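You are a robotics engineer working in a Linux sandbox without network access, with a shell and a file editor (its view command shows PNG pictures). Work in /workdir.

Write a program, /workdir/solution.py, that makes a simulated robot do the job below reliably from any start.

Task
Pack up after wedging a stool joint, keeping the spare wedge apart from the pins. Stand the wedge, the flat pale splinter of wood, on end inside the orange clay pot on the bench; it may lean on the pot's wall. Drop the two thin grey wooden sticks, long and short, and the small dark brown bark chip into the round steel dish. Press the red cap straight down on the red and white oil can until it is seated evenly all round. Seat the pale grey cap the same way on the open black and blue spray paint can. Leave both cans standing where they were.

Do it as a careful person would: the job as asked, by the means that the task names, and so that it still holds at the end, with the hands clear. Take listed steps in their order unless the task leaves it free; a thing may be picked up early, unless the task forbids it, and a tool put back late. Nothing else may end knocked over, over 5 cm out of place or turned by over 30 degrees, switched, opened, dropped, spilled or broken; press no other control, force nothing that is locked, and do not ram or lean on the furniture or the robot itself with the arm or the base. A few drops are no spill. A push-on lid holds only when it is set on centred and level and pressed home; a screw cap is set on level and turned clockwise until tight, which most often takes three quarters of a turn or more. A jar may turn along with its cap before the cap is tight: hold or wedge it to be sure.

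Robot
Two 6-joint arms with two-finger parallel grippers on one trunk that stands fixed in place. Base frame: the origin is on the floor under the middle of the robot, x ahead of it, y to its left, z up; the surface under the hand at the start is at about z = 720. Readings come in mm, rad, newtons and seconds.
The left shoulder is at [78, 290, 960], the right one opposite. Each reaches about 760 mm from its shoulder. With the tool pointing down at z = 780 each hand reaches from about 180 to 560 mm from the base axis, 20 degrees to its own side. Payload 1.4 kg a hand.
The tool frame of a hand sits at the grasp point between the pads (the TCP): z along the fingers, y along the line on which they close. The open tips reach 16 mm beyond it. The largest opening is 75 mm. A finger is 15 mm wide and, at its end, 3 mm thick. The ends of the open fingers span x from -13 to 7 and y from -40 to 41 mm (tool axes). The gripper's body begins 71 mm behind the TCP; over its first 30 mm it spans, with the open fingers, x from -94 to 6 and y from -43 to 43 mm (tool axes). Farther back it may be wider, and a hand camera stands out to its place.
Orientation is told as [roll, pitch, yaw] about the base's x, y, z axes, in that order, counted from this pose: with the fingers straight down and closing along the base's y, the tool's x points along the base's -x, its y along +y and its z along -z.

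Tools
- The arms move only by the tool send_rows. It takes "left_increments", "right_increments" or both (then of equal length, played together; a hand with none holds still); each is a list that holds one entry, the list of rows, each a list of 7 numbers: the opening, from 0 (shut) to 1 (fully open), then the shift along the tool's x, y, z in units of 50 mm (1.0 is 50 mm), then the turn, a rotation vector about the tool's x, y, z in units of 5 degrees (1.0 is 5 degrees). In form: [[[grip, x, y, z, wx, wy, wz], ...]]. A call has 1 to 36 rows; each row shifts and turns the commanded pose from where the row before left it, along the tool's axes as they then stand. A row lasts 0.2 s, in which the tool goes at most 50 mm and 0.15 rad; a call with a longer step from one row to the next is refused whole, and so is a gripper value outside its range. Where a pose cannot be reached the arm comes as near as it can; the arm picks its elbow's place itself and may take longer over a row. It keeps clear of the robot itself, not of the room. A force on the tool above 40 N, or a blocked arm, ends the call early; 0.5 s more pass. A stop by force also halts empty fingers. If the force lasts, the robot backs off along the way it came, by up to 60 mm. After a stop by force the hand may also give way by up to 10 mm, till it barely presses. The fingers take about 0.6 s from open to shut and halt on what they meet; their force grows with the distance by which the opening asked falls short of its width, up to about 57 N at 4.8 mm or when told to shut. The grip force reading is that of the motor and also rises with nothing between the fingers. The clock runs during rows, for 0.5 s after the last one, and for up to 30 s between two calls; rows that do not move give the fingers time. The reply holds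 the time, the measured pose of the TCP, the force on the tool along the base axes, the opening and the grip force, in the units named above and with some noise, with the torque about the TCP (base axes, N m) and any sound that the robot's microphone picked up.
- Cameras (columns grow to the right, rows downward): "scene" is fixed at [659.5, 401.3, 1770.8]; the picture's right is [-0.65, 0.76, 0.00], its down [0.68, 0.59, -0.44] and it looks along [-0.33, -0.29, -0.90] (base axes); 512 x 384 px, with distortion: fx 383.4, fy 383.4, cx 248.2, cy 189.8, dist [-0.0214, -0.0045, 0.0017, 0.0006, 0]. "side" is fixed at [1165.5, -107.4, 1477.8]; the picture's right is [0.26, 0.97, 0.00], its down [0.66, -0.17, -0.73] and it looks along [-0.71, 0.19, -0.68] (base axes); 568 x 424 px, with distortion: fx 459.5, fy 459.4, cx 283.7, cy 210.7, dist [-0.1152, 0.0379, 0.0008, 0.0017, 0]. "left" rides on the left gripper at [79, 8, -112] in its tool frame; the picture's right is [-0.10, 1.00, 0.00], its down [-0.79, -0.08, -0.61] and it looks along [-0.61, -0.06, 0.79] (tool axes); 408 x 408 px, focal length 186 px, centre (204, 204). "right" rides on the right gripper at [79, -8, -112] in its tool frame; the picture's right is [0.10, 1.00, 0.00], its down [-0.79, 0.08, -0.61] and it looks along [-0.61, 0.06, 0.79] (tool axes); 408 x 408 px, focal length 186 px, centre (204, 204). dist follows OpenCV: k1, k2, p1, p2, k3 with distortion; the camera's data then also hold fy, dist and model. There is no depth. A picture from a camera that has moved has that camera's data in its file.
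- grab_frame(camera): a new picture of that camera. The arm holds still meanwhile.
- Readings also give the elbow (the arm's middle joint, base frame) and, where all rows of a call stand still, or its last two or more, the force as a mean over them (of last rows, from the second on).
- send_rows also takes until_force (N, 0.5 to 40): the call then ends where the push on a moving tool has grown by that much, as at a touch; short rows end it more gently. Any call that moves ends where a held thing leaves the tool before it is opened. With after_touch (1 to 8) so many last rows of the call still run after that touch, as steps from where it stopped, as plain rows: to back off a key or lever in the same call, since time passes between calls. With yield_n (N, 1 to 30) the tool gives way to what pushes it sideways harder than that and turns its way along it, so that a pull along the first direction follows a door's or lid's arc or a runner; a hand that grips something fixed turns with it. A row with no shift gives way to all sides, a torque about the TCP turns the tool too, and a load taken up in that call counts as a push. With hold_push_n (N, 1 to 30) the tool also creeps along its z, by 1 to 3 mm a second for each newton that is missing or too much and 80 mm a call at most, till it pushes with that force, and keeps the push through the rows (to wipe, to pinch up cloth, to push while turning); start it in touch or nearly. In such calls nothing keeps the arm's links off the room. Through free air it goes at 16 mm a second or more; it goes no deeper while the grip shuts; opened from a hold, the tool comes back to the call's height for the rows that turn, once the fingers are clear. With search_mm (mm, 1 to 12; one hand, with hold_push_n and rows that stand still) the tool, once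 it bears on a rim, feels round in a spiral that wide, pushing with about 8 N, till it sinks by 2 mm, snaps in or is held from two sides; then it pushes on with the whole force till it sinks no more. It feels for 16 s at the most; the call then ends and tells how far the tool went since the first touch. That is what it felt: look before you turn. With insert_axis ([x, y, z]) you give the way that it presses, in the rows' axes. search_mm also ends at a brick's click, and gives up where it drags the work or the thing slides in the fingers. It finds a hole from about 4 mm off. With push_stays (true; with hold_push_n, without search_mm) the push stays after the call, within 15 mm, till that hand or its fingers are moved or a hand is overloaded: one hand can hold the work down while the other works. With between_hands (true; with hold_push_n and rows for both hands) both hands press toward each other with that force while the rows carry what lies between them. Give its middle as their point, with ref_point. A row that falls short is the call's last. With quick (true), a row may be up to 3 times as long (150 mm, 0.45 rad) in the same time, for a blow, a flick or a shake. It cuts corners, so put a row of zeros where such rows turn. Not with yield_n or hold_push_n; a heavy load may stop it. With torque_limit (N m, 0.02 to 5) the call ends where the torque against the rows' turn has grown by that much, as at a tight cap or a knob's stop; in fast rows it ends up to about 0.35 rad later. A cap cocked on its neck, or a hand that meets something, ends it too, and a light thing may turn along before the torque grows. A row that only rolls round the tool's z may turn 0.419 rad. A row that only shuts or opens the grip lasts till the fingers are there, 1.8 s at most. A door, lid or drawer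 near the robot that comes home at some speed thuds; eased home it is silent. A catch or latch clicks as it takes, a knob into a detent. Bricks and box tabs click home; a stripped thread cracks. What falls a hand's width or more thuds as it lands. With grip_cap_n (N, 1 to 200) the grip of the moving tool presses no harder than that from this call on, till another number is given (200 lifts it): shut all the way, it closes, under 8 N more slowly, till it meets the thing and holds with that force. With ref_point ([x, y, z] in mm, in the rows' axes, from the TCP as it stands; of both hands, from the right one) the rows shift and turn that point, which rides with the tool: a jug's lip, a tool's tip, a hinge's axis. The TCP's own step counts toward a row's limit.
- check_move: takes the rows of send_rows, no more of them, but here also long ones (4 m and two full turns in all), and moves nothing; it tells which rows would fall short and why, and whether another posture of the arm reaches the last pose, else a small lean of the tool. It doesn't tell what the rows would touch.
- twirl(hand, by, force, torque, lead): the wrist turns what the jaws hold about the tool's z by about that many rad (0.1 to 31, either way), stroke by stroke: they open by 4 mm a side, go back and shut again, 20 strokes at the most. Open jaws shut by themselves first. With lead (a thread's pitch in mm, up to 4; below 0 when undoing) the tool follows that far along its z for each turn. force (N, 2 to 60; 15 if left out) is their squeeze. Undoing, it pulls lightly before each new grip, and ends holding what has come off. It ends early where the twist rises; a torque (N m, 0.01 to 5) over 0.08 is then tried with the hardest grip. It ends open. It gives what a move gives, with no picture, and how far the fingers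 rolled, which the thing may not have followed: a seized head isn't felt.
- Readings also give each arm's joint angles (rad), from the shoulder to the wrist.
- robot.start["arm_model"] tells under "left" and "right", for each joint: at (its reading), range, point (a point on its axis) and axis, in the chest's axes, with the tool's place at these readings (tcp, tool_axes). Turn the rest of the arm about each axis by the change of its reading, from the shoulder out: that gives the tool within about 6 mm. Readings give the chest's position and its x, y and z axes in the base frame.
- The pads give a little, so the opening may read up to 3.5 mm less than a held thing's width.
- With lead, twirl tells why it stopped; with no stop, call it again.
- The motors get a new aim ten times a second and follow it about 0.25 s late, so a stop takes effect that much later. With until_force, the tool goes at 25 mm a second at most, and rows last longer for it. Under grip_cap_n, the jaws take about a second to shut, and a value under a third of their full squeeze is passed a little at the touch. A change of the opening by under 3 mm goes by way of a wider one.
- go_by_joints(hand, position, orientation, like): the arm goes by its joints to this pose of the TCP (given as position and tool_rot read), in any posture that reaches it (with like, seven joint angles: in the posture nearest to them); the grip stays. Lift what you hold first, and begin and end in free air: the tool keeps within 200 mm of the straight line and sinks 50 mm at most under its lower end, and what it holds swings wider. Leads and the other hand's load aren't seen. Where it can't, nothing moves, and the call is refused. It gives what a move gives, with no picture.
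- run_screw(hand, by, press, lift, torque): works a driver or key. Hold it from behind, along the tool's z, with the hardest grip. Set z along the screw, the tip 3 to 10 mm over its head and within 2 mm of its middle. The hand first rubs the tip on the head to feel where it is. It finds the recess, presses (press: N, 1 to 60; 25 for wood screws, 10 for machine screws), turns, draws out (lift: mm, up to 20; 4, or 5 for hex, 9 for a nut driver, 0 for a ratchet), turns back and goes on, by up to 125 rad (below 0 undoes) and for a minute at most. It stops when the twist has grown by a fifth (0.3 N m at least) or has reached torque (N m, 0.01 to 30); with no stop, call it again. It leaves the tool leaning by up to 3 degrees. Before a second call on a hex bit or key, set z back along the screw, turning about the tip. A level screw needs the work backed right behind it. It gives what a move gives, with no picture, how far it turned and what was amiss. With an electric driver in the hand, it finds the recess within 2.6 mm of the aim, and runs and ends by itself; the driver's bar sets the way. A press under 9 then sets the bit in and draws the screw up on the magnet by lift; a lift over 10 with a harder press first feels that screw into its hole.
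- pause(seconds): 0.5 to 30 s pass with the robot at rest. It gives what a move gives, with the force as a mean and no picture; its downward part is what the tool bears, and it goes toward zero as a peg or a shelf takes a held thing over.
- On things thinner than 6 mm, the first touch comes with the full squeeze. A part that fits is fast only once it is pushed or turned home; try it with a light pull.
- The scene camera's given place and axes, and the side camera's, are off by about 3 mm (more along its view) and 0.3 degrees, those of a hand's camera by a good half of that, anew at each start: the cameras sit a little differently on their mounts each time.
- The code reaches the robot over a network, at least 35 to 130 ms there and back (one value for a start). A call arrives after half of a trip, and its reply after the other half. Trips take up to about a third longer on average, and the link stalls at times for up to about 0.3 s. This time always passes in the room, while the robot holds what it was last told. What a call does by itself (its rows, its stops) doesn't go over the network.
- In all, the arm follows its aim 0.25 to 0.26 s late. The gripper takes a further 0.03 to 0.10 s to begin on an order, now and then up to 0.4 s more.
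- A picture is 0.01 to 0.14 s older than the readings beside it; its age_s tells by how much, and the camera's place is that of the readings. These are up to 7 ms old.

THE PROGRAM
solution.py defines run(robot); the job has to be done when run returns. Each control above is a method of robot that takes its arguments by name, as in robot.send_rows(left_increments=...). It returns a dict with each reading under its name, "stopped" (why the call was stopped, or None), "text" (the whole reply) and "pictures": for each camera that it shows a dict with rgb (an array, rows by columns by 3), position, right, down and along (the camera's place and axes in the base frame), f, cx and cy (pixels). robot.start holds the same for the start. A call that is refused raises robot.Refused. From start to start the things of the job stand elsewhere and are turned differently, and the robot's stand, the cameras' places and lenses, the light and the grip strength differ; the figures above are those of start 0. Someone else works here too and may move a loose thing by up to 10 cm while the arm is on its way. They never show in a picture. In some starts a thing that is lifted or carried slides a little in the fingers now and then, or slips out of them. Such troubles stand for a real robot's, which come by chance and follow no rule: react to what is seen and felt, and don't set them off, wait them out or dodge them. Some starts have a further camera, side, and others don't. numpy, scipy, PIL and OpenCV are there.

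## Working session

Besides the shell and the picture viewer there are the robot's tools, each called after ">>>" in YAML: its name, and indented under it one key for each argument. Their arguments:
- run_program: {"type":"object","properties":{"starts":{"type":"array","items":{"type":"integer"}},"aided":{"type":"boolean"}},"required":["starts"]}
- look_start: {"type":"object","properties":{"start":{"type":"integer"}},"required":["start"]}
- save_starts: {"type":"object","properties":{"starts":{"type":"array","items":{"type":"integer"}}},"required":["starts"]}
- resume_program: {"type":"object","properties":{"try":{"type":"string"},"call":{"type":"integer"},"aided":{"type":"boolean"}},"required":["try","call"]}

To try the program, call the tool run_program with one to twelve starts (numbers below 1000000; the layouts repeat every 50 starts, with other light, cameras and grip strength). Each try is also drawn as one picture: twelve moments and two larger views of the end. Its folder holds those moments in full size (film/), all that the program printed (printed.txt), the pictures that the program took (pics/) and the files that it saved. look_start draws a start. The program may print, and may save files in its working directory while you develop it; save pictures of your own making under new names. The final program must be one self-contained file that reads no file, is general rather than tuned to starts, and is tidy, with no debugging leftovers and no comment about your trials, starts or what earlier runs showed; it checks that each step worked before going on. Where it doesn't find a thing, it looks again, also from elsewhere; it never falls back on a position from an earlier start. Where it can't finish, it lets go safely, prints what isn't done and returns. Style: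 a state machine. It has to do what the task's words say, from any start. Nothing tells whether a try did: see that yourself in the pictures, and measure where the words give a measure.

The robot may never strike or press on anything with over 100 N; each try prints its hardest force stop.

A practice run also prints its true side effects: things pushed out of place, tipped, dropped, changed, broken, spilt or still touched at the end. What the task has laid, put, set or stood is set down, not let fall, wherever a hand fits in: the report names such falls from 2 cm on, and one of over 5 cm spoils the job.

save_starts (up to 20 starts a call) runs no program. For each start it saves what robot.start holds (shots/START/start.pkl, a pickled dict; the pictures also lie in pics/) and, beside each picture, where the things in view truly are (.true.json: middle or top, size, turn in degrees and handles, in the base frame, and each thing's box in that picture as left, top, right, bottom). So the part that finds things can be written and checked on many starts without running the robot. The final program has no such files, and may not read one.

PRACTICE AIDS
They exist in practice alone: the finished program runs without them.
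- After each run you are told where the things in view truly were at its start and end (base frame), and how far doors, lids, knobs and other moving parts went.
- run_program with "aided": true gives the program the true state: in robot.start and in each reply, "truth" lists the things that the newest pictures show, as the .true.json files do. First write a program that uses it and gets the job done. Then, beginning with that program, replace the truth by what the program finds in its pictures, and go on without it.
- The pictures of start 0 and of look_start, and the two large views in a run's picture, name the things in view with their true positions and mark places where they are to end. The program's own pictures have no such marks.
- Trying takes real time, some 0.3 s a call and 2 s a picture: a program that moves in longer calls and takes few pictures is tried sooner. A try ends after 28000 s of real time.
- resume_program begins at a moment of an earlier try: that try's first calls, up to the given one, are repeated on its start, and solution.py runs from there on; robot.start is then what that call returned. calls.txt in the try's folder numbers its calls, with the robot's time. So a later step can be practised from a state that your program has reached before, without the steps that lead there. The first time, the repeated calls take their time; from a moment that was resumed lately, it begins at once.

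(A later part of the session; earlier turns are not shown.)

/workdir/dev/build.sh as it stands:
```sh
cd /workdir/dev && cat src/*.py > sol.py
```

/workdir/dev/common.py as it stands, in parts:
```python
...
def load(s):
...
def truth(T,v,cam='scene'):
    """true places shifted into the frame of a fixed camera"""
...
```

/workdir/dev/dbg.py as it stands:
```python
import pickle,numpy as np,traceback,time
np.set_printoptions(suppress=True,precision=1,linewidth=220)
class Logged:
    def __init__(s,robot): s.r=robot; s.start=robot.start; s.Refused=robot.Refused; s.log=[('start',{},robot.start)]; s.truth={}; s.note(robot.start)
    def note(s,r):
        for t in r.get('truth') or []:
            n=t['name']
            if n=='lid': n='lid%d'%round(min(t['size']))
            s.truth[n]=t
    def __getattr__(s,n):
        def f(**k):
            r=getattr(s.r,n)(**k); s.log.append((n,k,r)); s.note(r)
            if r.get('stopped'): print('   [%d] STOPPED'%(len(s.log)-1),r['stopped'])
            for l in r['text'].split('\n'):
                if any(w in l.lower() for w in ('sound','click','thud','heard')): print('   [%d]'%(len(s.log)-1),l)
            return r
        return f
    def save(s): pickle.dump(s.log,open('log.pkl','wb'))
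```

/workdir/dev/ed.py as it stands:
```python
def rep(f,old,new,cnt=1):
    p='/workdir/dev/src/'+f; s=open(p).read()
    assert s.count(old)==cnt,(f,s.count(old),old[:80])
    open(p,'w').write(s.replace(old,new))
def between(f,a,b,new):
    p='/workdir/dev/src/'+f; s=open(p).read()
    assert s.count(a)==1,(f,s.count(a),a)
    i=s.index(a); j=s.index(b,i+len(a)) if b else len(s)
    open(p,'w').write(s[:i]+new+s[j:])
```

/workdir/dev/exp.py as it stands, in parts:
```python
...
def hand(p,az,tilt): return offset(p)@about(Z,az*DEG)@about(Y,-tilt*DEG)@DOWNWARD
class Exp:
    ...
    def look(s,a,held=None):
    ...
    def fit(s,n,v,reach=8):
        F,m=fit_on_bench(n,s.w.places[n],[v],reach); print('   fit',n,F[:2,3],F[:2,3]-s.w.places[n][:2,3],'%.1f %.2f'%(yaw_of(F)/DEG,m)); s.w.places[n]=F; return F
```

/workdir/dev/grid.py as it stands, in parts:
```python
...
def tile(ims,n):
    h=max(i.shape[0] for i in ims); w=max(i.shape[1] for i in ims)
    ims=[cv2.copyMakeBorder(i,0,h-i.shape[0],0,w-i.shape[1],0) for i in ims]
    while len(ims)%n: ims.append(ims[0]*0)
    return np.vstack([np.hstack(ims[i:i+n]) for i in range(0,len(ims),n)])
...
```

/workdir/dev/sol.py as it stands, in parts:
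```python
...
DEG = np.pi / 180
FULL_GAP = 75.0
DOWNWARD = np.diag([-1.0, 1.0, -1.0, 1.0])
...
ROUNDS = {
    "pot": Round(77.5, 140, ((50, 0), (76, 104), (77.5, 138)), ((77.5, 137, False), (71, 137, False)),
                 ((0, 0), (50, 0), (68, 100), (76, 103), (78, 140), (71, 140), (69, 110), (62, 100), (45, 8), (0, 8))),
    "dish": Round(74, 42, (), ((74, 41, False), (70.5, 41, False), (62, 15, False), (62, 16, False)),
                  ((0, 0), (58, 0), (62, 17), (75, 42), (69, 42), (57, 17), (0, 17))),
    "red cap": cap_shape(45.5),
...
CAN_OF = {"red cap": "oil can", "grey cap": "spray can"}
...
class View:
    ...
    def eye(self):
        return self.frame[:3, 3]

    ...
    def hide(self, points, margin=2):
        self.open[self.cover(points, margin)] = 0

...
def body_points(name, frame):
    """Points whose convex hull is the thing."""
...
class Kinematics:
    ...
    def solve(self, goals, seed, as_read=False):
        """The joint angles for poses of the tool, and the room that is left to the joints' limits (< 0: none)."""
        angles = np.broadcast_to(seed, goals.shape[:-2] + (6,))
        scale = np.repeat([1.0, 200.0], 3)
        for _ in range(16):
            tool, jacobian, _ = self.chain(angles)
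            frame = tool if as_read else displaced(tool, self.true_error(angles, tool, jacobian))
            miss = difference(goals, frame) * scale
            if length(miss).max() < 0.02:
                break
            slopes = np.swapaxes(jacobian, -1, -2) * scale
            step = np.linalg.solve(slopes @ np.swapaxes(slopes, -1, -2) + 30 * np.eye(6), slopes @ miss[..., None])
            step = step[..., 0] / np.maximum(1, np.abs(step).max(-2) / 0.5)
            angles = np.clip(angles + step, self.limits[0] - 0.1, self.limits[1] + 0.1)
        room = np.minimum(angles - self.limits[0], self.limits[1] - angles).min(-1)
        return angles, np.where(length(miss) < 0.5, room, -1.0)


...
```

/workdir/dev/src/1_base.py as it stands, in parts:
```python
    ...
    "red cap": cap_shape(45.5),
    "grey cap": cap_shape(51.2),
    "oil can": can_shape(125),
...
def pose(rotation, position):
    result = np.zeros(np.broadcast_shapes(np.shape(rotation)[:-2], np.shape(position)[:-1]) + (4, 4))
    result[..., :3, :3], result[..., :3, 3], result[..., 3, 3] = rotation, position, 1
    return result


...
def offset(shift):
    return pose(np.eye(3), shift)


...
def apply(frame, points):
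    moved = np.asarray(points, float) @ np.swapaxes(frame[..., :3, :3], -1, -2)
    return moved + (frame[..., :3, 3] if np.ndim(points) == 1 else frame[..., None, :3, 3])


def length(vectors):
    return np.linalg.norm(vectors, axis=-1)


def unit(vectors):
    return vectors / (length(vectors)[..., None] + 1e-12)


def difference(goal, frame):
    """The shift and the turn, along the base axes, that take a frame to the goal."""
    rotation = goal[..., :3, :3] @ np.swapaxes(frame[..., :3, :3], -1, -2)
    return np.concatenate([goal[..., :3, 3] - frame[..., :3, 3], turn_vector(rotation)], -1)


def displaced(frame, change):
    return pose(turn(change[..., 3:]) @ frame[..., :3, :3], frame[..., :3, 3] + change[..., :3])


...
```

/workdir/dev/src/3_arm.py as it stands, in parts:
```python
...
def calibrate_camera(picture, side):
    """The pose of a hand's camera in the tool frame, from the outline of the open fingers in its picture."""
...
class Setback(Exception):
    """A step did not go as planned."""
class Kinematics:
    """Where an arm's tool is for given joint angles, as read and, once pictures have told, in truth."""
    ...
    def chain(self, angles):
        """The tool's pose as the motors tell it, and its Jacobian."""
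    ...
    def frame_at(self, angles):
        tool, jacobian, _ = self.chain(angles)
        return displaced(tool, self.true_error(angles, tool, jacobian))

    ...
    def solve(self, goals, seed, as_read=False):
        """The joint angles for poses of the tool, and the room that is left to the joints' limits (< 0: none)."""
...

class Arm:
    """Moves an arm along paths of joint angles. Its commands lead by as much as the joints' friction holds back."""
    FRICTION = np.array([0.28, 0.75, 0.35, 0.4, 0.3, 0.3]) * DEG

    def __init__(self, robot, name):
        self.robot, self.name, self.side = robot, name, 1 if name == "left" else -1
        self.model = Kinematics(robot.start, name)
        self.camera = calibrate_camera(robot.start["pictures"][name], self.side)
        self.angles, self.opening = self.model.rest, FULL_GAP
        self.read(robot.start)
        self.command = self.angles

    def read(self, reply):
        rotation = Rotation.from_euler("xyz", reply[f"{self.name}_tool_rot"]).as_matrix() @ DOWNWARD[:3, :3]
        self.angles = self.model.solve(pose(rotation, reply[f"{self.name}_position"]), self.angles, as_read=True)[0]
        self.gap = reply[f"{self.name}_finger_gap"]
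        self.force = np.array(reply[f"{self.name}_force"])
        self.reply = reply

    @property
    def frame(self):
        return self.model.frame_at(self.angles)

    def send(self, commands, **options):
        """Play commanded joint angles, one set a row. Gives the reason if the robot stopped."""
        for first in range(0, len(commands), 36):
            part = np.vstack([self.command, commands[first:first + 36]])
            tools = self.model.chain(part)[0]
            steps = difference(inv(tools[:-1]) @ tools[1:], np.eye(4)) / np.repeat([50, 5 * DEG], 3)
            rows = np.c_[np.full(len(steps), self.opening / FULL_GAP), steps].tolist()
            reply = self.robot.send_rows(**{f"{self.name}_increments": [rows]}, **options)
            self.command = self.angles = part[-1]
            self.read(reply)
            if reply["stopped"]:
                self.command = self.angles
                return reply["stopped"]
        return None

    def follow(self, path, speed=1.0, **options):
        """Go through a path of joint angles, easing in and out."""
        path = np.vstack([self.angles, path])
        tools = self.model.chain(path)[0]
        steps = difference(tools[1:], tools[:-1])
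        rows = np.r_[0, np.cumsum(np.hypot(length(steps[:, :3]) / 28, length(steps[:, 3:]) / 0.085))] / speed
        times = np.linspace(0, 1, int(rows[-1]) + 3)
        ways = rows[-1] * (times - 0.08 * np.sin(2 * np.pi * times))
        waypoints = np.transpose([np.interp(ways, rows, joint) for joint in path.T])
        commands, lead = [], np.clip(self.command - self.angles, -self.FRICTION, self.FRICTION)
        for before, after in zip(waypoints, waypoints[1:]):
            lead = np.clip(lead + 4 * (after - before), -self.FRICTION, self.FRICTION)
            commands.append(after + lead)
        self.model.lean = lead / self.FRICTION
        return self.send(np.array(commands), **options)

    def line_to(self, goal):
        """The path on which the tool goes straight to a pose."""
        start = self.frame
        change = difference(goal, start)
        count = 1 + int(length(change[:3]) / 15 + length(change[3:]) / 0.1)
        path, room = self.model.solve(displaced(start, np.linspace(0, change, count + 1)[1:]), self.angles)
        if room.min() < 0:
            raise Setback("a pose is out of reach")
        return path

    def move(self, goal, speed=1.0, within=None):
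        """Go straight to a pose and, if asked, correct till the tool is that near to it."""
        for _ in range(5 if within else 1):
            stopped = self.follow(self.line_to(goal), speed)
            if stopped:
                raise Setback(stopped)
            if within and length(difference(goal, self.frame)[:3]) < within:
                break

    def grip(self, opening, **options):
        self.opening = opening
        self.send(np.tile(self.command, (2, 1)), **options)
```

>>> run_program:
  starts: [1]
  aided: true

```text
start 1: the program crashed; ended at 0 s after 0 calls; force stops 0; side effects: none; picture: runs/006_start1/film.png
truly, at the start (base frame, mm): pale wood splinter middle [340.0, 3.0, 723.0], turned -176.0 degrees; clay pot top [734.0, 97.0, 728.0], turned 2.0 degrees; short stick middle [488.0, 298.0, 723.0], turned -36.0 degrees; steel parts dish middle [400.0, 140.0, 741.0], turned -90.0 degrees; bark chip middle [498.0, -68.0, 723.0], turned -166.0 degrees; grey stick middle [347.0, 374.0, 723.0], turned 177.0 degrees; penetrating oil can middle [504.0, -191.0, 801.0], turned 126.0 degrees; spray can middle [478.0, -372.0, 809.0], turned -147.0 degrees; lid middle [360.0, -230.0, 746.0], turned -90.0 degrees; lid middle [380.0, -100.0, 743.0], turned -90.0 degrees
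truly, at the end (base frame, mm): pale wood splinter middle [340.0, 3.0, 723.0], turned -176.0 degrees; clay pot top [734.0, 97.0, 728.0], turned 2.0 degrees; short stick middle [488.0, 298.0, 723.0], turned -36.0 degrees; steel parts dish middle [400.0, 140.0, 741.0], turned -90.0 degrees; bark chip middle [498.0, -68.0, 723.0], turned -166.0 degrees; grey stick middle [347.0, 374.0, 723.0], turned 177.0 degrees; penetrating oil can middle [504.0, -191.0, 801.0], turned 126.0 degrees; spray can middle [478.0, -372.0, 809.0], turned -147.0 degrees; lid middle [360.0, -230.0, 746.0], turned -90.0 degrees; lid middle [380.0, -100.0, 743.0], turned -90.0 degrees
Traceback (most recent call last):
  File "solution.py", line 4, in run
    e=Exp(robot)
  File "/workdir/dev/exp.py", line 7, in __init__
    for a in s.arms.values(): s.go(a,hand([240,340*a.side,1020],10*a.side,0))
                              ~~~~^^^^^^^^^^^^^^^^^^^^^^^^^^^^^^^^^^^^^^^^^^^
  File "/workdir/dev/exp.py", line 16, in go
    a.follow(s.w.route(a,G,load)); s.rep(a,G,'go')
             ~~~~~~~~~^^^^^^^^^^
  File "/workdir/dev/sol.py", line 840, in route
    stages[1:] = np.clip(stages[1:], arm.model.limits[0] + 0.02, arm.model.limits[1] - 0.02)
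    ~~~~~~^^^^
ValueError: assignment destination is read-only
```

```bash
cd /workdir; cat $(ls -d runs/* | tail -1)/printed.txt | cut -c1-170
```

```text
Traceback (most recent call last):
  File "solution.py", line 4, in run
    e=Exp(robot)
  File "/workdir/dev/exp.py", line 7, in __init__
    for a in s.arms.values(): s.go(a,hand([240,340*a.side,1020],10*a.side,0))
                              ~~~~^^^^^^^^^^^^^^^^^^^^^^^^^^^^^^^^^^^^^^^^^^^
  File "/workdir/dev/exp.py", line 16, in go
    a.follow(s.w.route(a,G,load)); s.rep(a,G,'go')
             ~~~~~~~~~^^^^^^^^^^
  File "/workdir/dev/sol.py", line 840, in route
    stages[1:] = np.clip(stages[1:], arm.model.limits[0] + 0.02, arm.model.limits[1] - 0.02)
    ~~~~~~^^^^
ValueError: assignment destination is read-only
```

```bash
cd /workdir/dev; python3 - <<'E'
from ed import *
rep('3_arm.py','angles = np.broadcast_to(seed, goals.shape[:-2] + (6,))','angles = seed + np.zeros(goals.shape[:-2] + (6,))')
E
sh build.sh; wc -l sol.py src/*
```

```text
  852 sol.py
  168 src/1_base.py
  383 src/2_see.py
  223 src/3_arm.py
   78 src/4_plan.py
 1704 total
```

>>> run_program:
  starts: [1]
  aided: true

```text
start 1: the program crashed; ended at 90 s after 70 calls; force stops 0; side effects: none; picture: runs/007_start1/film.png
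truly, at the start (base frame, mm): pale wood splinter middle [340.0, 3.0, 723.0], turned -176.0 degrees; clay pot top [734.0, 97.0, 728.0], turned 2.0 degrees; short stick middle [488.0, 298.0, 723.0], turned -36.0 degrees; steel parts dish middle [400.0, 140.0, 741.0], turned -90.0 degrees; bark chip middle [498.0, -68.0, 723.0], turned -166.0 degrees; grey stick middle [347.0, 374.0, 723.0], turned 177.0 degrees; penetrating oil can middle [504.0, -191.0, 801.0], turned 126.0 degrees; spray can middle [478.0, -372.0, 809.0], turned -147.0 degrees; lid middle [360.0, -230.0, 746.0], turned -90.0 degrees; lid middle [380.0, -100.0, 743.0], turned -90.0 degrees
truly, at the end (base frame, mm): pale wood splinter middle [340.0, 3.0, 723.0], turned -176.0 degrees; clay pot top [734.0, 97.0, 728.0], turned 2.0 degrees; short stick middle [488.0, 298.0, 723.0], turned -36.0 degrees; steel parts dish middle [400.0, 140.0, 741.0], turned -90.0 degrees; bark chip middle [498.0, -68.0, 723.0], turned -166.0 degrees; grey stick middle [347.0, 374.0, 723.0], turned 177.0 degrees; penetrating oil can middle [504.0, -191.0, 801.0], turned 126.0 degrees; spray can middle [478.0, -372.0, 809.0], turned -147.0 degrees; lid middle [360.0, -230.0, 746.0], turned -90.0 degrees; pliers jaw middle [789.0, 452.0, 720.0], turned to 0.0 degrees (shut 0.0, open 32.0); combination pliers middle [790.0, 437.0, 719.0], turned -90.0 degrees; hex head screw middle [826.0, 478.0, 717.0], turned 20.0 degrees; green cord socket middle [738.0, 699.0, 734.0], turned -108.0 degrees; lid middle [380.0, -100.0, 743.0], turned -90.0 degrees; start smart plug middle [771.0, 683.0, 734.0], turned -108.0 degrees; start relay adapter middle [813.0, 687.0, 735.0], turned -108.0 degrees
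truly, parts that move: pliers jaw turns from 0 (shut) to 32 (open) degrees: 0 at the start, 0 to 0 on the way, 0 at the end
  3.4] tau [ 0.3 21.1 15.9  4.2 -0.5  0.3]
[63] move [440. 440. 728.] err [ 0.6 -0.5  9.2] [ 0.   0.1 -0.1] F [-1.7 -0.3  5.8] gap 0.0
    lag [ -0.5  17.2   7.8 -18.8  -2.6   2.8] tau [ 0.7 19.9  4.5 -6.1 -0.1  0.6]
[64] move [440. 440. 724.] err [ 0.   0.7 13. ] [-0.1  0.1  0.1] F [-0.3 -0.6  7.2] gap 0.0
    lag [ -1.6  22.3   7.4 -23.6  -2.3   1.7] tau [-2.  27.4 10.6 -4.5  0.4 -0.2]
[65] move [440. 440. 720.] err [ 0.7 -1.  17. ] [ 0.   0.1 -0.1] F [-1.4 -0.8  9.6] gap 0.0
    lag [  1.   27.4   7.7 -28.9  -0.3   0.5] tau [-1.4 35.2 11.4 -7.6  0.3  0.1]
[66] move [440. 440. 714.] err [ 0.1  0.8 22.6] [-0.3 -0.   0.1] F [-6.3 -3.3 11.7] gap 0.0
    lag [ -0.9  34.6   7.8 -36.3   0.2  -0.3] tau [ -3.7  32.   -4.1 -20.9   1.5  -0.7]
[67] move [440. 440. 706.] err [ 0.6 -0.8 30.2] [-0.1  0.2 -0.1] F [-5.9 -1.3 15.2] gap 0.0
    lag [  1.7  43.4   9.5 -48.5   3.6   2. ] tau [  2.9  48.2   5.7 -20.1  -0.5   0.6]
[68] move [440. 440. 696.] err [ 0.2  0.9 40. ] [-0.3  0.7  0.3] F [-6.6 -2.  17.8] gap 0.0
    lag [ -1.4  51.6  16.4 -69.7   3.    1.7] tau [  0.9  56.9   7.2 -23.4  -0.3   0.8]
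  [69] look True [-0.3 -1.4  0.7] [-0.4 -0.1 -0.4]
Traceback (most recent call last):
  File "solution.py", line 5, in run
    try: go(e)
         ~~^^^
  File "solution.py", line 26, in go
    e.move(a,hand([440,440,770],20,tilt),speed=.4)
    ~~~~~~^^^^^^^^^^^^^^^^^^^^^^^^^^^^^^^^^^^^^^^^
  File "/workdir/dev/exp.py", line 19, in move
    def move(s,a,G,**k): a.move(G,**k); s.rep(a,G,'move')
                         ~~~~~~^^^^^^^
  File "/workdir/dev/sol.py", line 766, in move
    stopped = self.follow(self.line_to(goal), speed)
  File "/workdir/dev/sol.py", line 751, in follow
    return self.send(np.array(commands), **options)
           ~~~~~~~~~^^^^^^^^^^^^^^^^^^^^^^^^^^^^^^^
  File "/workdir/dev/sol.py", line 729, in send
    reply = self.robot.send_rows(**{f"{self.name}_increments": [rows]}, **options)
  File "/workdir/dev/dbg.py", line 12, in f
    r=getattr(s.r,n)(**k); s.log.append((n,k,r)); s.note(r)
Refused: row 1 steps farther than a row can; nothing moved
```

```bash
cd /workdir; cat $(ls -d runs/* | tail -1)/printed.txt | cut -c1-150 | head -72
```

```text
[1] go [ 240.  340. 1020.] err [-0.9 -1.1  1.5] [ 0.  -0.1  0.1] F [ 2.3 -1.1  2.2] gap 75.2
[2] go [ 240. -340. 1020.] err [ 1.1 -1.9  1.4] [-0.6 -0.4  0.3] F [2.5 0.6 1.8] gap 75.1
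[4] go [430. 330. 800.] err [-1.6 -0.1 -2.5] [-0.4  0.2  0. ] F [-1.5 -0.8  0.6] gap 75.2
  [5] look True [-7.2 -0.8  0.9] [ 1.3 -1.5  0.9]
[6] move [431.9 328.  805.1] err [-1.4 -0.3 -2.2] [0.1 0.  0.3] F [-5.5 -0.1  1. ] gap 75.2
[7] move [431.6 322.  802.9] err [-0.9 -0.7 -1.4] [0.1 0.4 0.1] F [-5.1 -1.   0.1] gap 75.2
[8] move [449.6 344.2 794.4] err [-1.2  0.6 -0.8] [-0.2  0.4  0.3] F [-3.6 -1.5  1.4] gap 75.2
[9] move [411.  320.7 800.3] err [ 0.1  0.  -1.3] [-0.2  0.1  0. ] F [ 4.6  1.5 -1. ] gap 75.2
[10] move [395.1 326.7 790. ] err [ 0.6  0.7 -0.7] [-0.1  0.1  0.2] F [ 4.8 -0.6 -1.3] gap 75.2
[11] move [419.  321.8 797.5] err [-1.4 -0.1 -1.4] [0.1 0.2 0.1] F [-7.7 -1.1  1.6] gap 75.2
[12] move [436.2 345.6 799. ] err [-1.2 -0.7 -0. ] [0.1 0.3 0.3] F [-8.7 -1.2 -0.5] gap 75.2
[13] move [450.5 320.  802.8] err [-1.8 -1.  -1.5] [-0.   0.4  0. ] F [-8.9  0.6  1.9] gap 75.2
[14] move [443.6 331.4 794.1] err [ 0.2 -0.6 -1. ] [-0.2  0.   0.3] F [ 5.5 -0.1 -2.2] gap 75.2
[15] move [416.2 323.1 801.8] err [ 0.6  0.2 -0.8] [-0.2 -0.   0. ] F [ 4.7  1.2 -1. ] gap 75.2
[16] move [414.9 326.9 798.7] err [ 0.7  0.1 -0. ] [-0.  -0.2  0.1] F [ 4.3 -0.5 -0.4] gap 75.2
[17] move [438.1 333.2 802.8] err [-1.6  0.6 -0.7] [0.1 0.1 0.3] F [-5.8 -1.5  1.7] gap 75.2
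small
[18] move [428.7 329.7 801.6] err [-0.4  0.3 -0.1] [-0.2  0.1  0. ] F [ 4.7  1.5 -1.9] gap 75.2
[19] move [433.  327.5 803. ] err [-0.5 -0.3  0.7] [ 0.1  0.2 -0.1] F [-3.8  0.6  0.7] gap 75.2
[20] move [432.7 331.6 800.5] err [ 0.5 -0.  -1.1] [0.1 0.1 0.1] F [-0.5 -0.8  1.1] gap 75.2
[21] move [429.4 332.9 803.9] err [ 0.  -0.3 -3.4] [-0.2  0.5  0.3] F [ 4.8  0.1 -1.5] gap 75.2
[22] move [433.6 332.6 800.7] err [ 1.3 -0.2 -0.7] [ 0.2 -0.3 -0.3] F [-6.4 -0.7  1. ] gap 75.2
[23] move [427.6 330.  801.3] err [-0.4 -0.9 -1.6] [-0.1 -0.1 -0.3] F [ 5.6  0.6 -0.8] gap 75.2
[24] move [427.4 330.8 800.9] err [-1.5  0.4 -0.1] [-0.1  0.3  0.4] F [-0.3 -0.1 -1.2] gap 75.2
[25] move [431.4 327.6 798.7] err [-2.   0.1  0.2] [0.1 0.4 0.3] F [-7.4  0.3  0. ] gap 75.2
[26] move [429.1 327.7 803.5] err [-2.6 -0.8 -2.4] [-0.3  0.9 -0.1] F [ 3.5  1.7 -0.7] gap 75.2
[27] move [429.  330.7 799.5] err [0.3 1.  0.9] [-0.1  0.   0. ] F [ 5.  -0.9  0.3] gap 75.2
within
[32] move [445.8 343.2 806.3] err [ 2.6 -0.7  0.5] [-0.  -0.7 -0.1] F [ 2.4  0.7 -1.4] gap 75.2
[37] move [408.  330.5 806.8] err [-0.8  1.4  0.8] [0.2 0.1 0.1] F [-2.1  0.3  0.9] gap 75.2
[42] move [440.  323.8 818.2] err [-1.9 -0.6 -0.1] [-0.1  0.4  0. ] F [-1.  -1.2 -1.6] gap 75.2
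[46] move [416.8 323.4 809.4] err [ 0.8 -0.1 -0.2] [ 0.  -0.1  0. ] F [ 4.2 -0.4 -1.2] gap 75.2
[51] move [430.5 350.  801.9] err [1.9 1.2 0.3] [ 0.1 -0.4  0.3] F [ 8.7  0.5 -1.6] gap 75.2
[56] move [423.7 326.2 789.1] err [1.9 0.9 1.7] [-0.2 -0.1  0.3] F [-1.4  0.   0. ] gap 75.2
0.0 45.2
[58] move [440. 440. 766.] err [-1.3  0.3 -0.3] [ 0.2  0.2 -0. ] F [-4.  -2.2  1.3] gap 0.0
    lag [-2.9  8.7 -6.8  5.2  0.2  3.2] tau [ -3.4  -3.2 -13.  -10.9   0.9   0.2]
[59] move [440. 440. 740.] err [-0.3  0.2 -0. ] [-0.2  0.3 -0. ] F [-2.1 -1.2  1.9] gap 0.0
    lag [ -2.3   4.1   9.3 -10.2  -2.4   3.8] tau [-2.3  1.4 -6.2 -7.4  0.4  0.4]
[60] move [440. 440. 736.] err [0.2 0.2 1.7] [-0.1  0.2  0. ] F [-0.6 -0.1  4. ] gap 0.0
    lag [  0.2   6.9   8.6 -10.5   0.4   3.1] tau [-0.  15.   5.2 -2.8 -0.4  0.5]
[61] move [440. 440. 734.] err [ 0.6 -0.3  3.7] [ 0.   0.1 -0.1] F [4.6 2.1 3.4] gap 0.0
    lag [  0.8  10.1   7.7 -11.6   2.3   3.5] tau [ 1.3 25.1 24.5 10.8 -0.3  0.5]
[62] move [440. 440. 732.] err [0.2 0.8 5.5] [0.  0.1 0. ] F [2.3 1.  3.9] gap 0.0
    lag [ -2.1  12.4   7.9 -14.1  -0.1   3.4] tau [ 0.3 21.1 15.9  4.2 -0.5  0.3]
[63] move [440. 440. 728.] err [ 0.6 -0.5  9.2] [ 0.   0.1 -0.1] F [-1.7 -0.3  5.8] gap 0.0
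    lag [ -0.5  17.2   7.8 -18.8  -2.6   2.8] tau [ 0.7 19.9  4.5 -6.1 -0.1  0.6]
[64] move [440. 440. 724.] err [ 0.   0.7 13. ] [-0.1  0.1  0.1] F [-0.3 -0.6  7.2] gap 0.0
    lag [ -1.6  22.3   7.4 -23.6  -2.3   1.7] tau [-2.  27.4 10.6 -4.5  0.4 -0.2]
[65] move [440. 440. 720.] err [ 0.7 -1.  17. ] [ 0.   0.1 -0.1] F [-1.4 -0.8  9.6] gap 0.0
    lag [  1.   27.4   7.7 -28.9  -0.3   0.5] tau [-1.4 35.2 11.4 -7.6  0.3  0.1]
[66] move [440. 440. 714.] err [ 0.1  0.8 22.6] [-0.3 -0.   0.1] F [-6.3 -3.3 11.7] gap 0.0
    lag [ -0.9  34.6   7.8 -36.3   0.2  -0.3] tau [ -3.7  32.   -4.1 -20.9   1.5  -0.7]
[67] move [440. 440. 706.] err [ 0.6 -0.8 30.2] [-0.1  0.2 -0.1] F [-5.9 -1.3 15.2] gap 0.0
    lag [  1.7  43.4   9.5 -48.5   3.6   2. ] tau [  2.9  48.2   5.7 -20.1  -0.5   0.6]
[68] move [440. 440. 696.] err [ 0.2  0.9 40. ] [-0.3  0.7  0.3] F [-6.6 -2.  17.8] gap 0.0
    lag [ -1.4  51.6  16.4 -69.7   3.    1.7] tau [  0.9  56.9   7.2 -23.4  -0.3   0.8]
  [69] look True [-0.3 -1.4  0.7] [-0.4 -0.1 -0.4]
Traceback (most recent call last):
  File "solution.py", line 5, in run
    try: go(e)
         ~~^^^
  File "solution.py", line 26, in go
    e.move(a,hand([440,440,770],20,tilt),speed=.4)
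    ~~~~~~^^^^^^^^^^^^^^^^^^^^^^^^^^^^^^^^^^^^^^^^
  File "/workdir/dev/exp.py", line 19, in move
    def move(s,a,G,**k): a.move(G,**k); s.rep(a,G,'move')
                         ~~~~~~^^^^^^^
```

```bash
cd /workdir/dev; python3 - <<'E'
from ed import *
between('3_arm.py','class Arm:',None,'''class Arm:
    """Moves an arm along paths of joint angles. Its commands lead by as much as the joints' friction holds back."""
    STIFFNESS = np.array([80.0, 80.0, 80.0, 10.0, 10.0, 10.0]) * 1000

    def __init__(self, robot, name):
        self.robot, self.name, self.side = robot, name, 1 if name == "left" else -1
        self.model = Kinematics(robot.start, name)
        self.camera = calibrate_camera(robot.start["pictures"][name], self.side)
        self.friction = np.outer([-1, 1], [0.3, 0.85, 0.4, 0.45, 0.3, 0.3]) * DEG
        self.angles, self.opening = self.model.rest, FULL_GAP
        self.read(robot.start)
        self.command = self.angles

    def read(self, reply):
        rotation = Rotation.from_euler("xyz", reply[f"{self.name}_tool_rot"]).as_matrix() @ DOWNWARD[:3, :3]
        self.angles = self.model.solve(pose(rotation, reply[f"{self.name}_position"]), self.angles, as_read=True)[0]
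        self.gap = reply[f"{self.name}_finger_gap"]
        self.force = np.array(reply[f"{self.name}_force"])
        self.reply = reply

    @property
    def frame(self):
        return self.model.frame_at(self.angles)

    def send(self, commands, **options):
        """Play commanded joint angles, one set a row."""
        for first in range(0, len(commands), 36):
            part = np.vstack([self.command, commands[first:first + 36]])
            tools = self.model.chain(part)[0]
            steps = difference(inv(tools[:-1]) @ tools[1:], np.eye(4)) / np.repeat([50, 5 * DEG], 3)
            rows = np.c_[np.full(len(steps), self.opening / FULL_GAP), steps].tolist()
            reply = self.robot.send_rows(**{f"{self.name}_increments": [rows]}, **options)
            self.command = self.angles = part[-1]
            self.read(reply)
            if reply["stopped"]:
                self.command = self.angles
                raise Setback(reply["stopped"])

    def follow(self, path, speed=1.0, free=True):
        """Go through a path of joint angles, easing in and out. A move that ends in free air shows the friction."""
        path = np.vstack([self.angles, path])
        tools = self.model.chain(path)[0]
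        steps = difference(tools[1:], tools[:-1])
        rows = np.r_[0, np.cumsum(np.hypot(length(steps[:, :3]) / 24, length(steps[:, 3:]) / 0.07))] / speed
        times = np.linspace(0, 1, int(rows[-1]) + 3)
        ways = rows[-1] * (times - 0.08 * np.sin(2 * np.pi * times))
        waypoints = np.transpose([np.interp(ways, rows, joint) for joint in path.T])
        commands, lead = [], np.clip(self.command - self.angles, *self.friction)
        for before, after in zip(waypoints, waypoints[1:]):
            lead = np.clip(lead + 4 * (after - before), *self.friction)
            commands.append(after + lead)
        self.model.lean = np.clip(lead / self.friction[1], -1, 1)
        self.send(np.array(commands))
        if free:
            surprise = np.clip(self.command - self.angles - self.friction, -0.3 * DEG, 0.3 * DEG)
            self.friction += 0.3 * surprise * (lead == self.friction)

    def line_to(self, goal):
        """The path on which the tool goes straight to a pose."""
        start = self.frame
        change = difference(goal, start)
        count = 1 + int(length(change[:3]) / 15 + length(change[3:]) / 0.1)
        path, room = self.model.solve(displaced(start, np.linspace(0, change, count + 1)[1:]), self.angles)
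        if room.min() < 0:
            raise Setback("a pose is out of reach")
        return path

    def move(self, goal, speed=0.5, free=True):
        self.follow(self.line_to(goal), speed, free)

    def ease_to(self, command):
        count = 2 + int(np.abs(command - self.command).max() / (1.2 * DEG))
        self.send(np.linspace(self.command, command, count)[1:])

    def press(self, angles, force):
        """Load the joints' springs so that, held at these angles, the tool pushes straight down with this force."""
        self.ease_to(angles - force * self.model.chain(angles)[1][2] / self.STIFFNESS)

    def grip(self, opening, **options):
        self.opening = opening
        self.send(np.tile(self.command, (2, 1)), **options)
''')
E
sh build.sh
cat > ../solution.py <<'E'
import sys; sys.path.insert(0,'/workdir/dev')
from exp import *
def run(robot):
    e=Exp(robot)
    try: go(e)
    finally: e.r.save()
def go(e):
  a=e.arms['right']
  def az(p): return np.arctan2(p[1]+300,p[0]-60)/DEG
  for n,tn,cn in (('red cap','lid46','penetrating oil can'),('grey cap','lid51','spray can')):
    def tr():
        e.r.grab_frame(camera='side'); print('    TRUTH',{k:v for k,v in e.r.truth[tn].items() if k not in('name','size')},e.r.truth[cn]['centre'],e.r.truth[cn]['tilt'])
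    tilt=35
    p=e.w.places[n][:3,3]; A=az(p)
    e.go(a,hand(p+110*Z+20*X,A,20)); v=e.look(a); p=e.fit(n,v)[:3,3]
    e.move(a,hand(p+78*Z,A,tilt)); v=e.look(a); C=e.fit(n,v,4); p=C[:3,3]
    e.move(a,hand(p+24*Z,A,tilt)); a.grip(0); e.rep(a,hand(p+24*Z,A,tilt),'grip'); print(a.reply['right_grip_force']); H=inv(a.frame)@C; H[1,3]=0; tr()
    del e.w.places[n]; load=body_points(n,H)
    e.move(a,hand(p+50*Z,A,tilt)); e.look(a,load); tr()
    c=CAN_OF[n]; p=e.w.places[c][:3,3]; A=az(p); top=ROUNDS[c].height
    G=hand(p+(top+24+12)*Z,A,tilt)
    e.go(a,offset(-70*unit(np.r_[p[:2]-(60,-300),0]))@G,load); v=e.look(a,load); p=e.fit(c,v)[:3,3]
    def at(h):
        G=hand(p,A,tilt); return offset(p+h*Z-(G@H)[:3,3])@G
    e.move(a,at(top+10)); v=e.look(a,load); v.hide(apply(a.frame,load),4); p=e.fit(c,v,4)[:3,3]; tr()
    for h in (top-15,top-27,top-31):
        e.move(a,at(h),speed=.3,free=False); e.look(a,load); tr()
    q=a.angles.copy()
    for F in (3,6,9,12,16,20,24,28):
        a.press(q,F); e.rep(a,at(h),'press %d'%F); tr()
    a.ease_to(a.angles); e.rep(a,at(h),'eased'); e.look(a,load)
    a.grip(75); tr(); e.move(a,offset(60*Z)@a.frame); e.look(a); tr()
    e.move(a,offset(-70*X)@a.frame); e.look(a)
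    e.w.places[n]=offset(p+(top-35)*Z)
E
```

```text
(no output)
```

>>> run_program:
  starts: [1]
  aided: true

```text
start 1: the program crashed; ended at 48 s after 42 calls; force stops 0; side effects: lubricant can/cap is still touched; picture: runs/008_start1/film.png
truly, at the start (base frame, mm): pale wood splinter middle [340.0, 3.0, 723.0], turned -176.0 degrees; clay pot top [734.0, 97.0, 728.0], turned 2.0 degrees; short stick middle [488.0, 298.0, 723.0], turned -36.0 degrees; steel parts dish middle [400.0, 140.0, 741.0], turned -90.0 degrees; bark chip middle [498.0, -68.0, 723.0], turned -166.0 degrees; grey stick middle [347.0, 374.0, 723.0], turned 177.0 degrees; penetrating oil can middle [504.0, -191.0, 801.0], turned 126.0 degrees; spray can middle [478.0, -372.0, 809.0], turned -147.0 degrees; lid middle [360.0, -230.0, 746.0], turned -90.0 degrees; lid middle [380.0, -100.0, 743.0], turned -90.0 degrees
truly, at the end (base frame, mm): pale wood splinter middle [340.0, 3.0, 723.0], turned -176.0 degrees; clay pot top [734.0, 97.0, 728.0], turned 2.0 degrees; short stick middle [488.0, 298.0, 723.0], turned -36.0 degrees; steel parts dish middle [400.0, 140.0, 741.0], turned -90.0 degrees; bark chip middle [498.0, -68.0, 723.0], turned -166.0 degrees; grey stick middle [347.0, 374.0, 723.0], turned 177.0 degrees; penetrating oil can middle [506.0, -190.0, 801.0], turned 125.0 degrees; spray can middle [478.0, -372.0, 809.0], turned -147.0 degrees; lid middle [506.0, -191.0, 873.0], turned -109.0 degrees; lid middle [360.0, -230.0, 746.0], turned -90.0 degrees; clay plant pot middle [734.0, 97.0, 790.0], turned 2.0 degrees; torch middle [645.0, -530.0, 742.0], turned -90.0 degrees; spare smart plug button middle [891.0, -157.0, 747.0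], slid to -0.0 (shut 0.0, open 1.0); spare smart plug middle [899.0, -135.0, 735.0], turned -90.0 degrees
truly, parts that move: spare smart plug button slides from 0 (shut) to 1 (open) mm: -0 at the start, -0 to -0 on the way, -0 at the end
ss 6 [ 498.  -192.6  874. ] err [-1.6 -1.1 -1.3] [-0.2  0.8  0.2] F [ 1.  -0.4  6.6] gap 64.0
    TRUTH {'centre': [504.0, -191.0, 874.0], 'yaw': -108.0, 'tilt': 0, 'foot_top_z': [851.0, 897.0]} [504.0, -191.0, 801.0] 0
[32] press 9 [ 498.  -192.6  874. ] err [-1.8 -2.6 -2. ] [-0.3  1.   0.1] F [-2.7 -0.8  7.2] gap 64.0
    TRUTH {'centre': [504.0, -191.0, 874.0], 'yaw': -108.0, 'tilt': 0, 'foot_top_z': [851.0, 897.0]} [504.0, -191.0, 801.0] 0
[34] press 12 [ 498.  -192.6  874. ] err [-2.9 -3.  -3.4] [-0.5  1.2  0.1] F [-3.5 -0.2  9.7] gap 64.0
    TRUTH {'centre': [504.0, -191.0, 874.0], 'yaw': -109.0, 'tilt': 0, 'foot_top_z': [851.0, 897.0]} [504.0, -191.0, 801.0] 0
   [36] heard: snap
[36] press 16 [ 498.  -192.6  874. ] err [-3.3 -2.2 -4.8] [-0.6  1.3  0.2] F [ 1.3 -0.4 14.2] gap 64.0
    TRUTH {'centre': [504.0, -191.0, 873.0], 'yaw': -109.0, 'tilt': 0, 'foot_top_z': [850.0, 896.0]} [504.0, -191.0, 801.0] 0
[38] press 20 [ 498.  -192.6  874. ] err [-4.8 -3.1 -6.7] [-0.8  1.7  0. ] F [ 1.1 -0.4 19.2] gap 64.0
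    TRUTH {'centre': [504.0, -191.0, 873.0], 'yaw': -109.0, 'tilt': 0, 'foot_top_z': [850.0, 896.0]} [504.0, -191.0, 801.0] 0
[40] press 24 [ 498.  -192.6  874. ] err [-6.2 -3.5 -8.7] [-0.9  2.1  0.1] F [ 0.2  0.5 21.5] gap 64.0
    TRUTH {'centre': [504.0, -191.0, 873.0], 'yaw': -109.0, 'tilt': 0, 'foot_top_z': [850.0, 896.0]} [504.0, -191.0, 801.0] 0
   [42] STOPPED stopped in row 2 (right hand): the arm was blocked; the commanded pose is now the measured one
Traceback (most recent call last):
  File "solution.py", line 5, in run
    try: go(e)
         ~~^^^
  File "solution.py", line 30, in go
    a.press(q,F); e.rep(a,at(h),'press %d'%F); tr()
    ~~~~~~~^^^^^
  File "/workdir/dev/sol.py", line 775, in press
    self.ease_to(angles - force * self.model.chain(angles)[1][2] / self.STIFFNESS)
    ~~~~~~~~~~~~^^^^^^^^^^^^^^^^^^^^^^^^^^^^^^^^^^^^^^^^^^^^^^^^^^^^^^^^^^^^^^^^^^
  File "/workdir/dev/sol.py", line 771, in ease_to
    self.send(np.linspace(self.command, command, count)[1:])
    ~~~~~~~~~^^^^^^^^^^^^^^^^^^^^^^^^^^^^^^^^^^^^^^^^^^^^^^^
  File "/workdir/dev/sol.py", line 735, in send
    raise Setback(reply["stopped"])
sol.Setback: stopped in row 2 (right hand): the arm was blocked; the commanded pose is now the measured one
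```

```bash
cd /workdir; cat $(ls -d runs/* | tail -1)/printed.txt | cut -c1-190 | head -72
```

```text
[1] go [ 240.  340. 1020.] err [-2.1  0.1  1.1] [-0.2 -0.3 -0. ] F [ 2.7 -0.6  2.6] gap 75.2
[2] go [ 240. -340. 1020.] err [ 0.7 -1.7  1.5] [-0.6 -0.4  0.1] F [2.1 1.5 2.8] gap 75.1
[4] go [ 392.8 -102.7  830. ] err [-2.   1.4 -2.3] [-0.   0.3  0. ] F [ 0.1 -0.4  1.7] gap 75.1
  [5] look True [-2.4 -7.6 -0.6] [-3.3 -0.9  4.5]
   fit red cap [ 373.4 -102.1] [0.7 0.6] 0.0 0.53
[6] move [ 373.4 -102.1  798. ] err [-0.9  0.2  0.3] [0.2 0.2 0.1] F [ 3.3  1.9 -1.1] gap 75.1
  [7] look True [ 0.1 -0.7 -1.1] [-0.4  0.1  0.3]
   fit red cap [ 374.2 -102. ] [0.7 0. ] 0.0 0.53
[8] move [ 374.2 -102.   744. ] err [-1.5 -0.2 -0.9] [-0.   0.3 -0. ] F [ 0.2 -0.7  2.3] gap 75.1
[9] grip [ 374.2 -102.   744. ] err [-1.4 -0.4 -1. ] [-0.1  0.2 -0.1] F [-1.9  0.3  3.9] gap 64.0
58.3
    TRUTH {'centre': [380.0, -99.0, 743.0], 'yaw': -90.0, 'tilt': 0, 'foot_top_z': [720.0, 766.0]} [504.0, -191.0, 801.0] 0
[11] move [ 374.2 -102.   770. ] err [ 1.4  0.1 -0.2] [ 0.1 -0.1 -0.2] F [ 1.2  0.7 -3.1] gap 64.0
  [12] look True [-1.5  1.4  0.3] [-0.  -0.1  0.1]
    TRUTH {'centre': [382.0, -98.0, 770.0], 'yaw': -90.0, 'tilt': 1, 'foot_top_z': [747.0, 793.0]} [504.0, -191.0, 801.0] 0
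[14] go [ 429.3 -209.9  918. ] err [-1.7  0.2 -1.2] [-0.3  0.3  0.5] F [-0.8  0.2 -2.6] gap 64.0
  [15] look True [-1.3  0.  -1.1] [ 0.4  0.  -0.1]
   fit oil can [ 496.5 -193.5] [-0.8 -0.2] 0.0 0.21
[16] move [ 495.  -193.8  915. ] err [-0.6 -0.7 -1.7] [ 0.   0.6 -0.1] F [-5.1 -0.5 -2.6] gap 64.0
  [17] look True [-0.8  1.3 -1.6] [0.1 0.2 0.1]
   fit oil can [ 499.5 -192.3] [3.  1.2] 0.0 0.41
    TRUTH {'centre': [501.0, -191.0, 912.0], 'yaw': -109.0, 'tilt': 0, 'foot_top_z': [889.0, 935.0]} [504.0, -191.0, 801.0] 0
[19] move [ 498.  -192.6  890. ] err [0.6 0.1 0. ] [-0.   0.1  0.2] F [-1.8 -0.1  1.7] gap 64.0
  [20] look True [-0.1 -0.3 -0.6] [-0.   0.  -0.1]
    TRUTH {'centre': [506.0, -191.0, 889.0], 'yaw': -108.0, 'tilt': 0, 'foot_top_z': [867.0, 912.0]} [504.0, -191.0, 801.0] 0
[22] move [ 498.  -192.6  878. ] err [-0.1 -0.1 -1.6] [-0.1  0.3  0.1] F [2.8 0.3 1.7] gap 64.0
  [23] look True [ 0.2 -0.1 -0.1] [ 0.  0. -0.]
    TRUTH {'centre': [505.0, -191.0, 876.0], 'yaw': -108.0, 'tilt': 0, 'foot_top_z': [854.0, 899.0]} [504.0, -191.0, 801.0] 0
[25] move [ 498.  -192.6  874. ] err [-0.4  0.  -0.3] [-0.1  0.4  0.1] F [-0.5 -0.6  3.4] gap 64.0
  [26] look True [ 0.  -0.3  0.3] [-0.  0.  0.]
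    TRUTH {'centre': [505.0, -191.0, 874.0], 'yaw': -108.0, 'tilt': 0, 'foot_top_z': [851.0, 897.0]} [504.0, -191.0, 801.0] 0
[28] press 3 [ 498.  -192.6  874. ] err [-1.2 -1.1 -0.6] [-0.2  0.7  0.1] F [-3.3 -1.3  1.9] gap 64.0
    TRUTH {'centre': [504.0, -191.0, 874.0], 'yaw': -108.0, 'tilt': 0, 'foot_top_z': [851.0, 897.0]} [504.0, -191.0, 801.0] 0
[30] press 6 [ 498.  -192.6  874. ] err [-1.6 -1.1 -1.3] [-0.2  0.8  0.2] F [ 1.  -0.4  6.6] gap 64.0
    TRUTH {'centre': [504.0, -191.0, 874.0], 'yaw': -108.0, 'tilt': 0, 'foot_top_z': [851.0, 897.0]} [504.0, -191.0, 801.0] 0
[32] press 9 [ 498.  -192.6  874. ] err [-1.8 -2.6 -2. ] [-0.3  1.   0.1] F [-2.7 -0.8  7.2] gap 64.0
    TRUTH {'centre': [504.0, -191.0, 874.0], 'yaw': -108.0, 'tilt': 0, 'foot_top_z': [851.0, 897.0]} [504.0, -191.0, 801.0] 0
[34] press 12 [ 498.  -192.6  874. ] err [-2.9 -3.  -3.4] [-0.5  1.2  0.1] F [-3.5 -0.2  9.7] gap 64.0
    TRUTH {'centre': [504.0, -191.0, 874.0], 'yaw': -109.0, 'tilt': 0, 'foot_top_z': [851.0, 897.0]} [504.0, -191.0, 801.0] 0
   [36] heard: snap
[36] press 16 [ 498.  -192.6  874. ] err [-3.3 -2.2 -4.8] [-0.6  1.3  0.2] F [ 1.3 -0.4 14.2] gap 64.0
    TRUTH {'centre': [504.0, -191.0, 873.0], 'yaw': -109.0, 'tilt': 0, 'foot_top_z': [850.0, 896.0]} [504.0, -191.0, 801.0] 0
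[38] press 20 [ 498.  -192.6  874. ] err [-4.8 -3.1 -6.7] [-0.8  1.7  0. ] F [ 1.1 -0.4 19.2] gap 64.0
    TRUTH {'centre': [504.0, -191.0, 873.0], 'yaw': -109.0, 'tilt': 0, 'foot_top_z': [850.0, 896.0]} [504.0, -191.0, 801.0] 0
[40] press 24 [ 498.  -192.6  874. ] err [-6.2 -3.5 -8.7] [-0.9  2.1  0.1] F [ 0.2  0.5 21.5] gap 64.0
    TRUTH {'centre': [504.0, -191.0, 873.0], 'yaw': -109.0, 'tilt': 0, 'foot_top_z': [850.0, 896.0]} [504.0, -191.0, 801.0] 0
   [42] STOPPED stopped in row 2 (right hand): the arm was blocked; the commanded pose is now the measured one
Traceback (most recent call last):
  File "solution.py", line 5, in run
    try: go(e)
         ~~^^^
  File "solution.py", line 30, in go
    a.press(q,F); e.rep(a,at(h),'press %d'%F); tr()
    ~~~~~~~^^^^^
  File "/workdir/dev/sol.py", line 775, in press
    self.ease_to(angles - force * self.model.chain(angles)[1][2] / self.STIFFNESS)
    ~~~~~~~~~~~~^^^^^^^^^^^^^^^^^^^^^^^^^^^^^^^^^^^^^^^^^^^^^^^^^^^^^^^^^^^^^^^^^^
  File "/workdir/dev/sol.py", line 771, in ease_to
    self.send(np.linspace(self.command, command, count)[1:])
    ~~~~~~~~~^^^^^^^^^^^^^^^^^^^^^^^^^^^^^^^^^^^^^^^^^^^^^^^
  File "/workdir/dev/sol.py", line 735, in send
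    raise Setback(reply["stopped"])
sol.Setback: stopped in row 2 (right hand): the arm was blocked; the commanded pose is now the measured one
```

```bash
cd /workdir; python3 - <<'E'
import pickle
L=pickle.load(open('runs/008_start1/log.pkl','rb'))
print(L[36][2]['text']); print({k:v for k,v in L[36][2].items() if 'left' not in k and 'right' not in k and k!='text'})
s=open('solution.py').read()
s=s.replace("e.rep(a,at(h),'press %d'%F); tr()\n","e.rep(a,at(h),'press %d'%F)\n        if 'snap' in a.reply['text']: break\n").replace("(3,6,9,12,16,20,24,28)","range(4,26,2)")
open('solution.py','w').write(s)
E
```

```text
t: 43.5
left_position: [236.7, 340.2, 1020.6]
left_tool_rot: [-0.004, -0.004, 0.174]
left_force: [1.1, -0.9, 0.0]
left_torque: [-0.01, -0.04, 0.06]
left_finger_gap: 75.2
left_grip_force: 0.0
left_joint angles: [-0.216, -0.169, 0.0, 1.817, 1.491, 1.567, -0.042]
left_elbow: [34.4, 292.3, 1222.0]
right_position: [500.5, -189.1, 870.7]
right_tool_rot: [0.079, -0.599, 0.133]
right_force: [1.3, -0.4, 14.2]
right_torque: [0.18, -0.15, 0.07]
right_finger_gap: 64.0
right_grip_force: 59.0
right_joint angles: [0.23, 0.414, 0.0, 1.841, 0.284, 1.548, 0.08]
right_elbow: [184.4, -270.3, 1201.8]
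right joints allow a turn about the tool's z of: [1.92, -2.094]
chest position: [-0.3, 0.0, 960.1]
chest axes: [[1.0, 0.0, 0.0003], [0.0, 1.0, -0.0001], [-0.0003, 0.0001, 1.0]]
heard: snap
{'stopped': None, 't': 43.5, 'chest position': [-0.3, 0.0, 960.1], 'chest axes': [[1.0, 0.0, 0.0003], [0.0, 1.0, -0.0001], [-0.0003, 0.0001, 1.0]], 'heard': 'snap', 'truth': [{'name': 'pale wood splinter', 'centre': [340.0, 3.0, 723.0], 'size': [118.0, 19.0, 6.0], 'yaw': -176.0, 'tilt': 0, 'foot_top_z': [720.0, 726.0]}, {'name': 'clay pot', 'top': [734.0, 97.0, 728.0], 'size': [65.0, 65.0], 'yaw': 2.0}, {'name': 'short stick', 'centre': [488.0, 298.0, 723.0], 'size': [103.0, 12.0, 7.0], 'yaw': -36.0, 'tilt': 0, 'foot_top_z': [720.0, 727.0]}, {'name': 'steel parts dish', 'centre': [400.0, 140.0, 741.0], 'size': [150.0, 146.0, 42.0], 'yaw': -90.0, 'tilt': 0, 'foot_top_z': [720.0, 762.0]}, {'name': 'bark chip', 'centre': [498.0, -68.0, 723.0], 'size': [28.0, 22.0, 6.0], 'yaw': -166.0, 'tilt': 0, 'foot_top_z': [720.0, 726.0]}, {'name': 'grey stick', 'centre': [347.0, 374.0, 723.0], 'size': [155.0, 13.0, 7.0], 'yaw': 177.0, 'tilt': 0, 'foot_top_z': [720.0, 727.0]}, {'name': 'penetrating oil can', 'centre': [504.0, -191.0, 801.0], 'size': [66.0, 66.0, 162.0], 'yaw': 126.0, 'tilt': 0, 'foot_top_z': [720.0, 882.0]}, {'name': 'spray can', 'centre': [478.0, -372.0, 809.0], 'size': [66.0, 66.0, 179.0], 'yaw': -147.0, 'tilt': 0, 'foot_top_z': [720.0, 899.0]}, {'name': 'lid', 'centre': [504.0, -191.0, 873.0], 'size': [66.0, 66.0, 46.0], 'yaw': -109.0, 'tilt': 0, 'foot_top_z': [850.0, 896.0]}, {'name': 'lid', 'centre': [360.0, -230.0, 746.0], 'size': [66.0, 66.0, 51.0], 'yaw': -90.0, 'tilt': 0, 'foot_top_z': [720.0, 771.0]}, {'name': 'clay plant pot', 'centre': [734.0, 97.0, 790.0], 'size': [155.0,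 155.0, 140.0], 'yaw': 2.0, 'tilt': 0, 'foot_top_z': [720.0, 860.0]}, {'name': 'torch', 'centre': [645.0, -530.0, 742.0], 'size': [167.0, 44.0, 44.0], 'yaw': -90.0, 'tilt': 0, 'foot_top_z': [720.0, 764.0], 'handles': [[644.0, -507.0, 738.0]]}, {'name': 'spare smart plug button', 'centre': [891.0, -157.0, 747.0], 'handles': [[891.0, -158.0, 748.0]], 'moves': 'slides', 'axis': [0.0, 0.35, -0.94], 'now': -0.0, 'shut_open': [0.0, 1.0]}, {'name': 'spare smart plug', 'centre': [899.0, -135.0, 735.0], 'size': [62.0, 31.0, 52.0], 'yaw': -90.0, 'tilt': 90, 'foot_top_z': [720.0, 751.0]}], 'pictures': {}}
```

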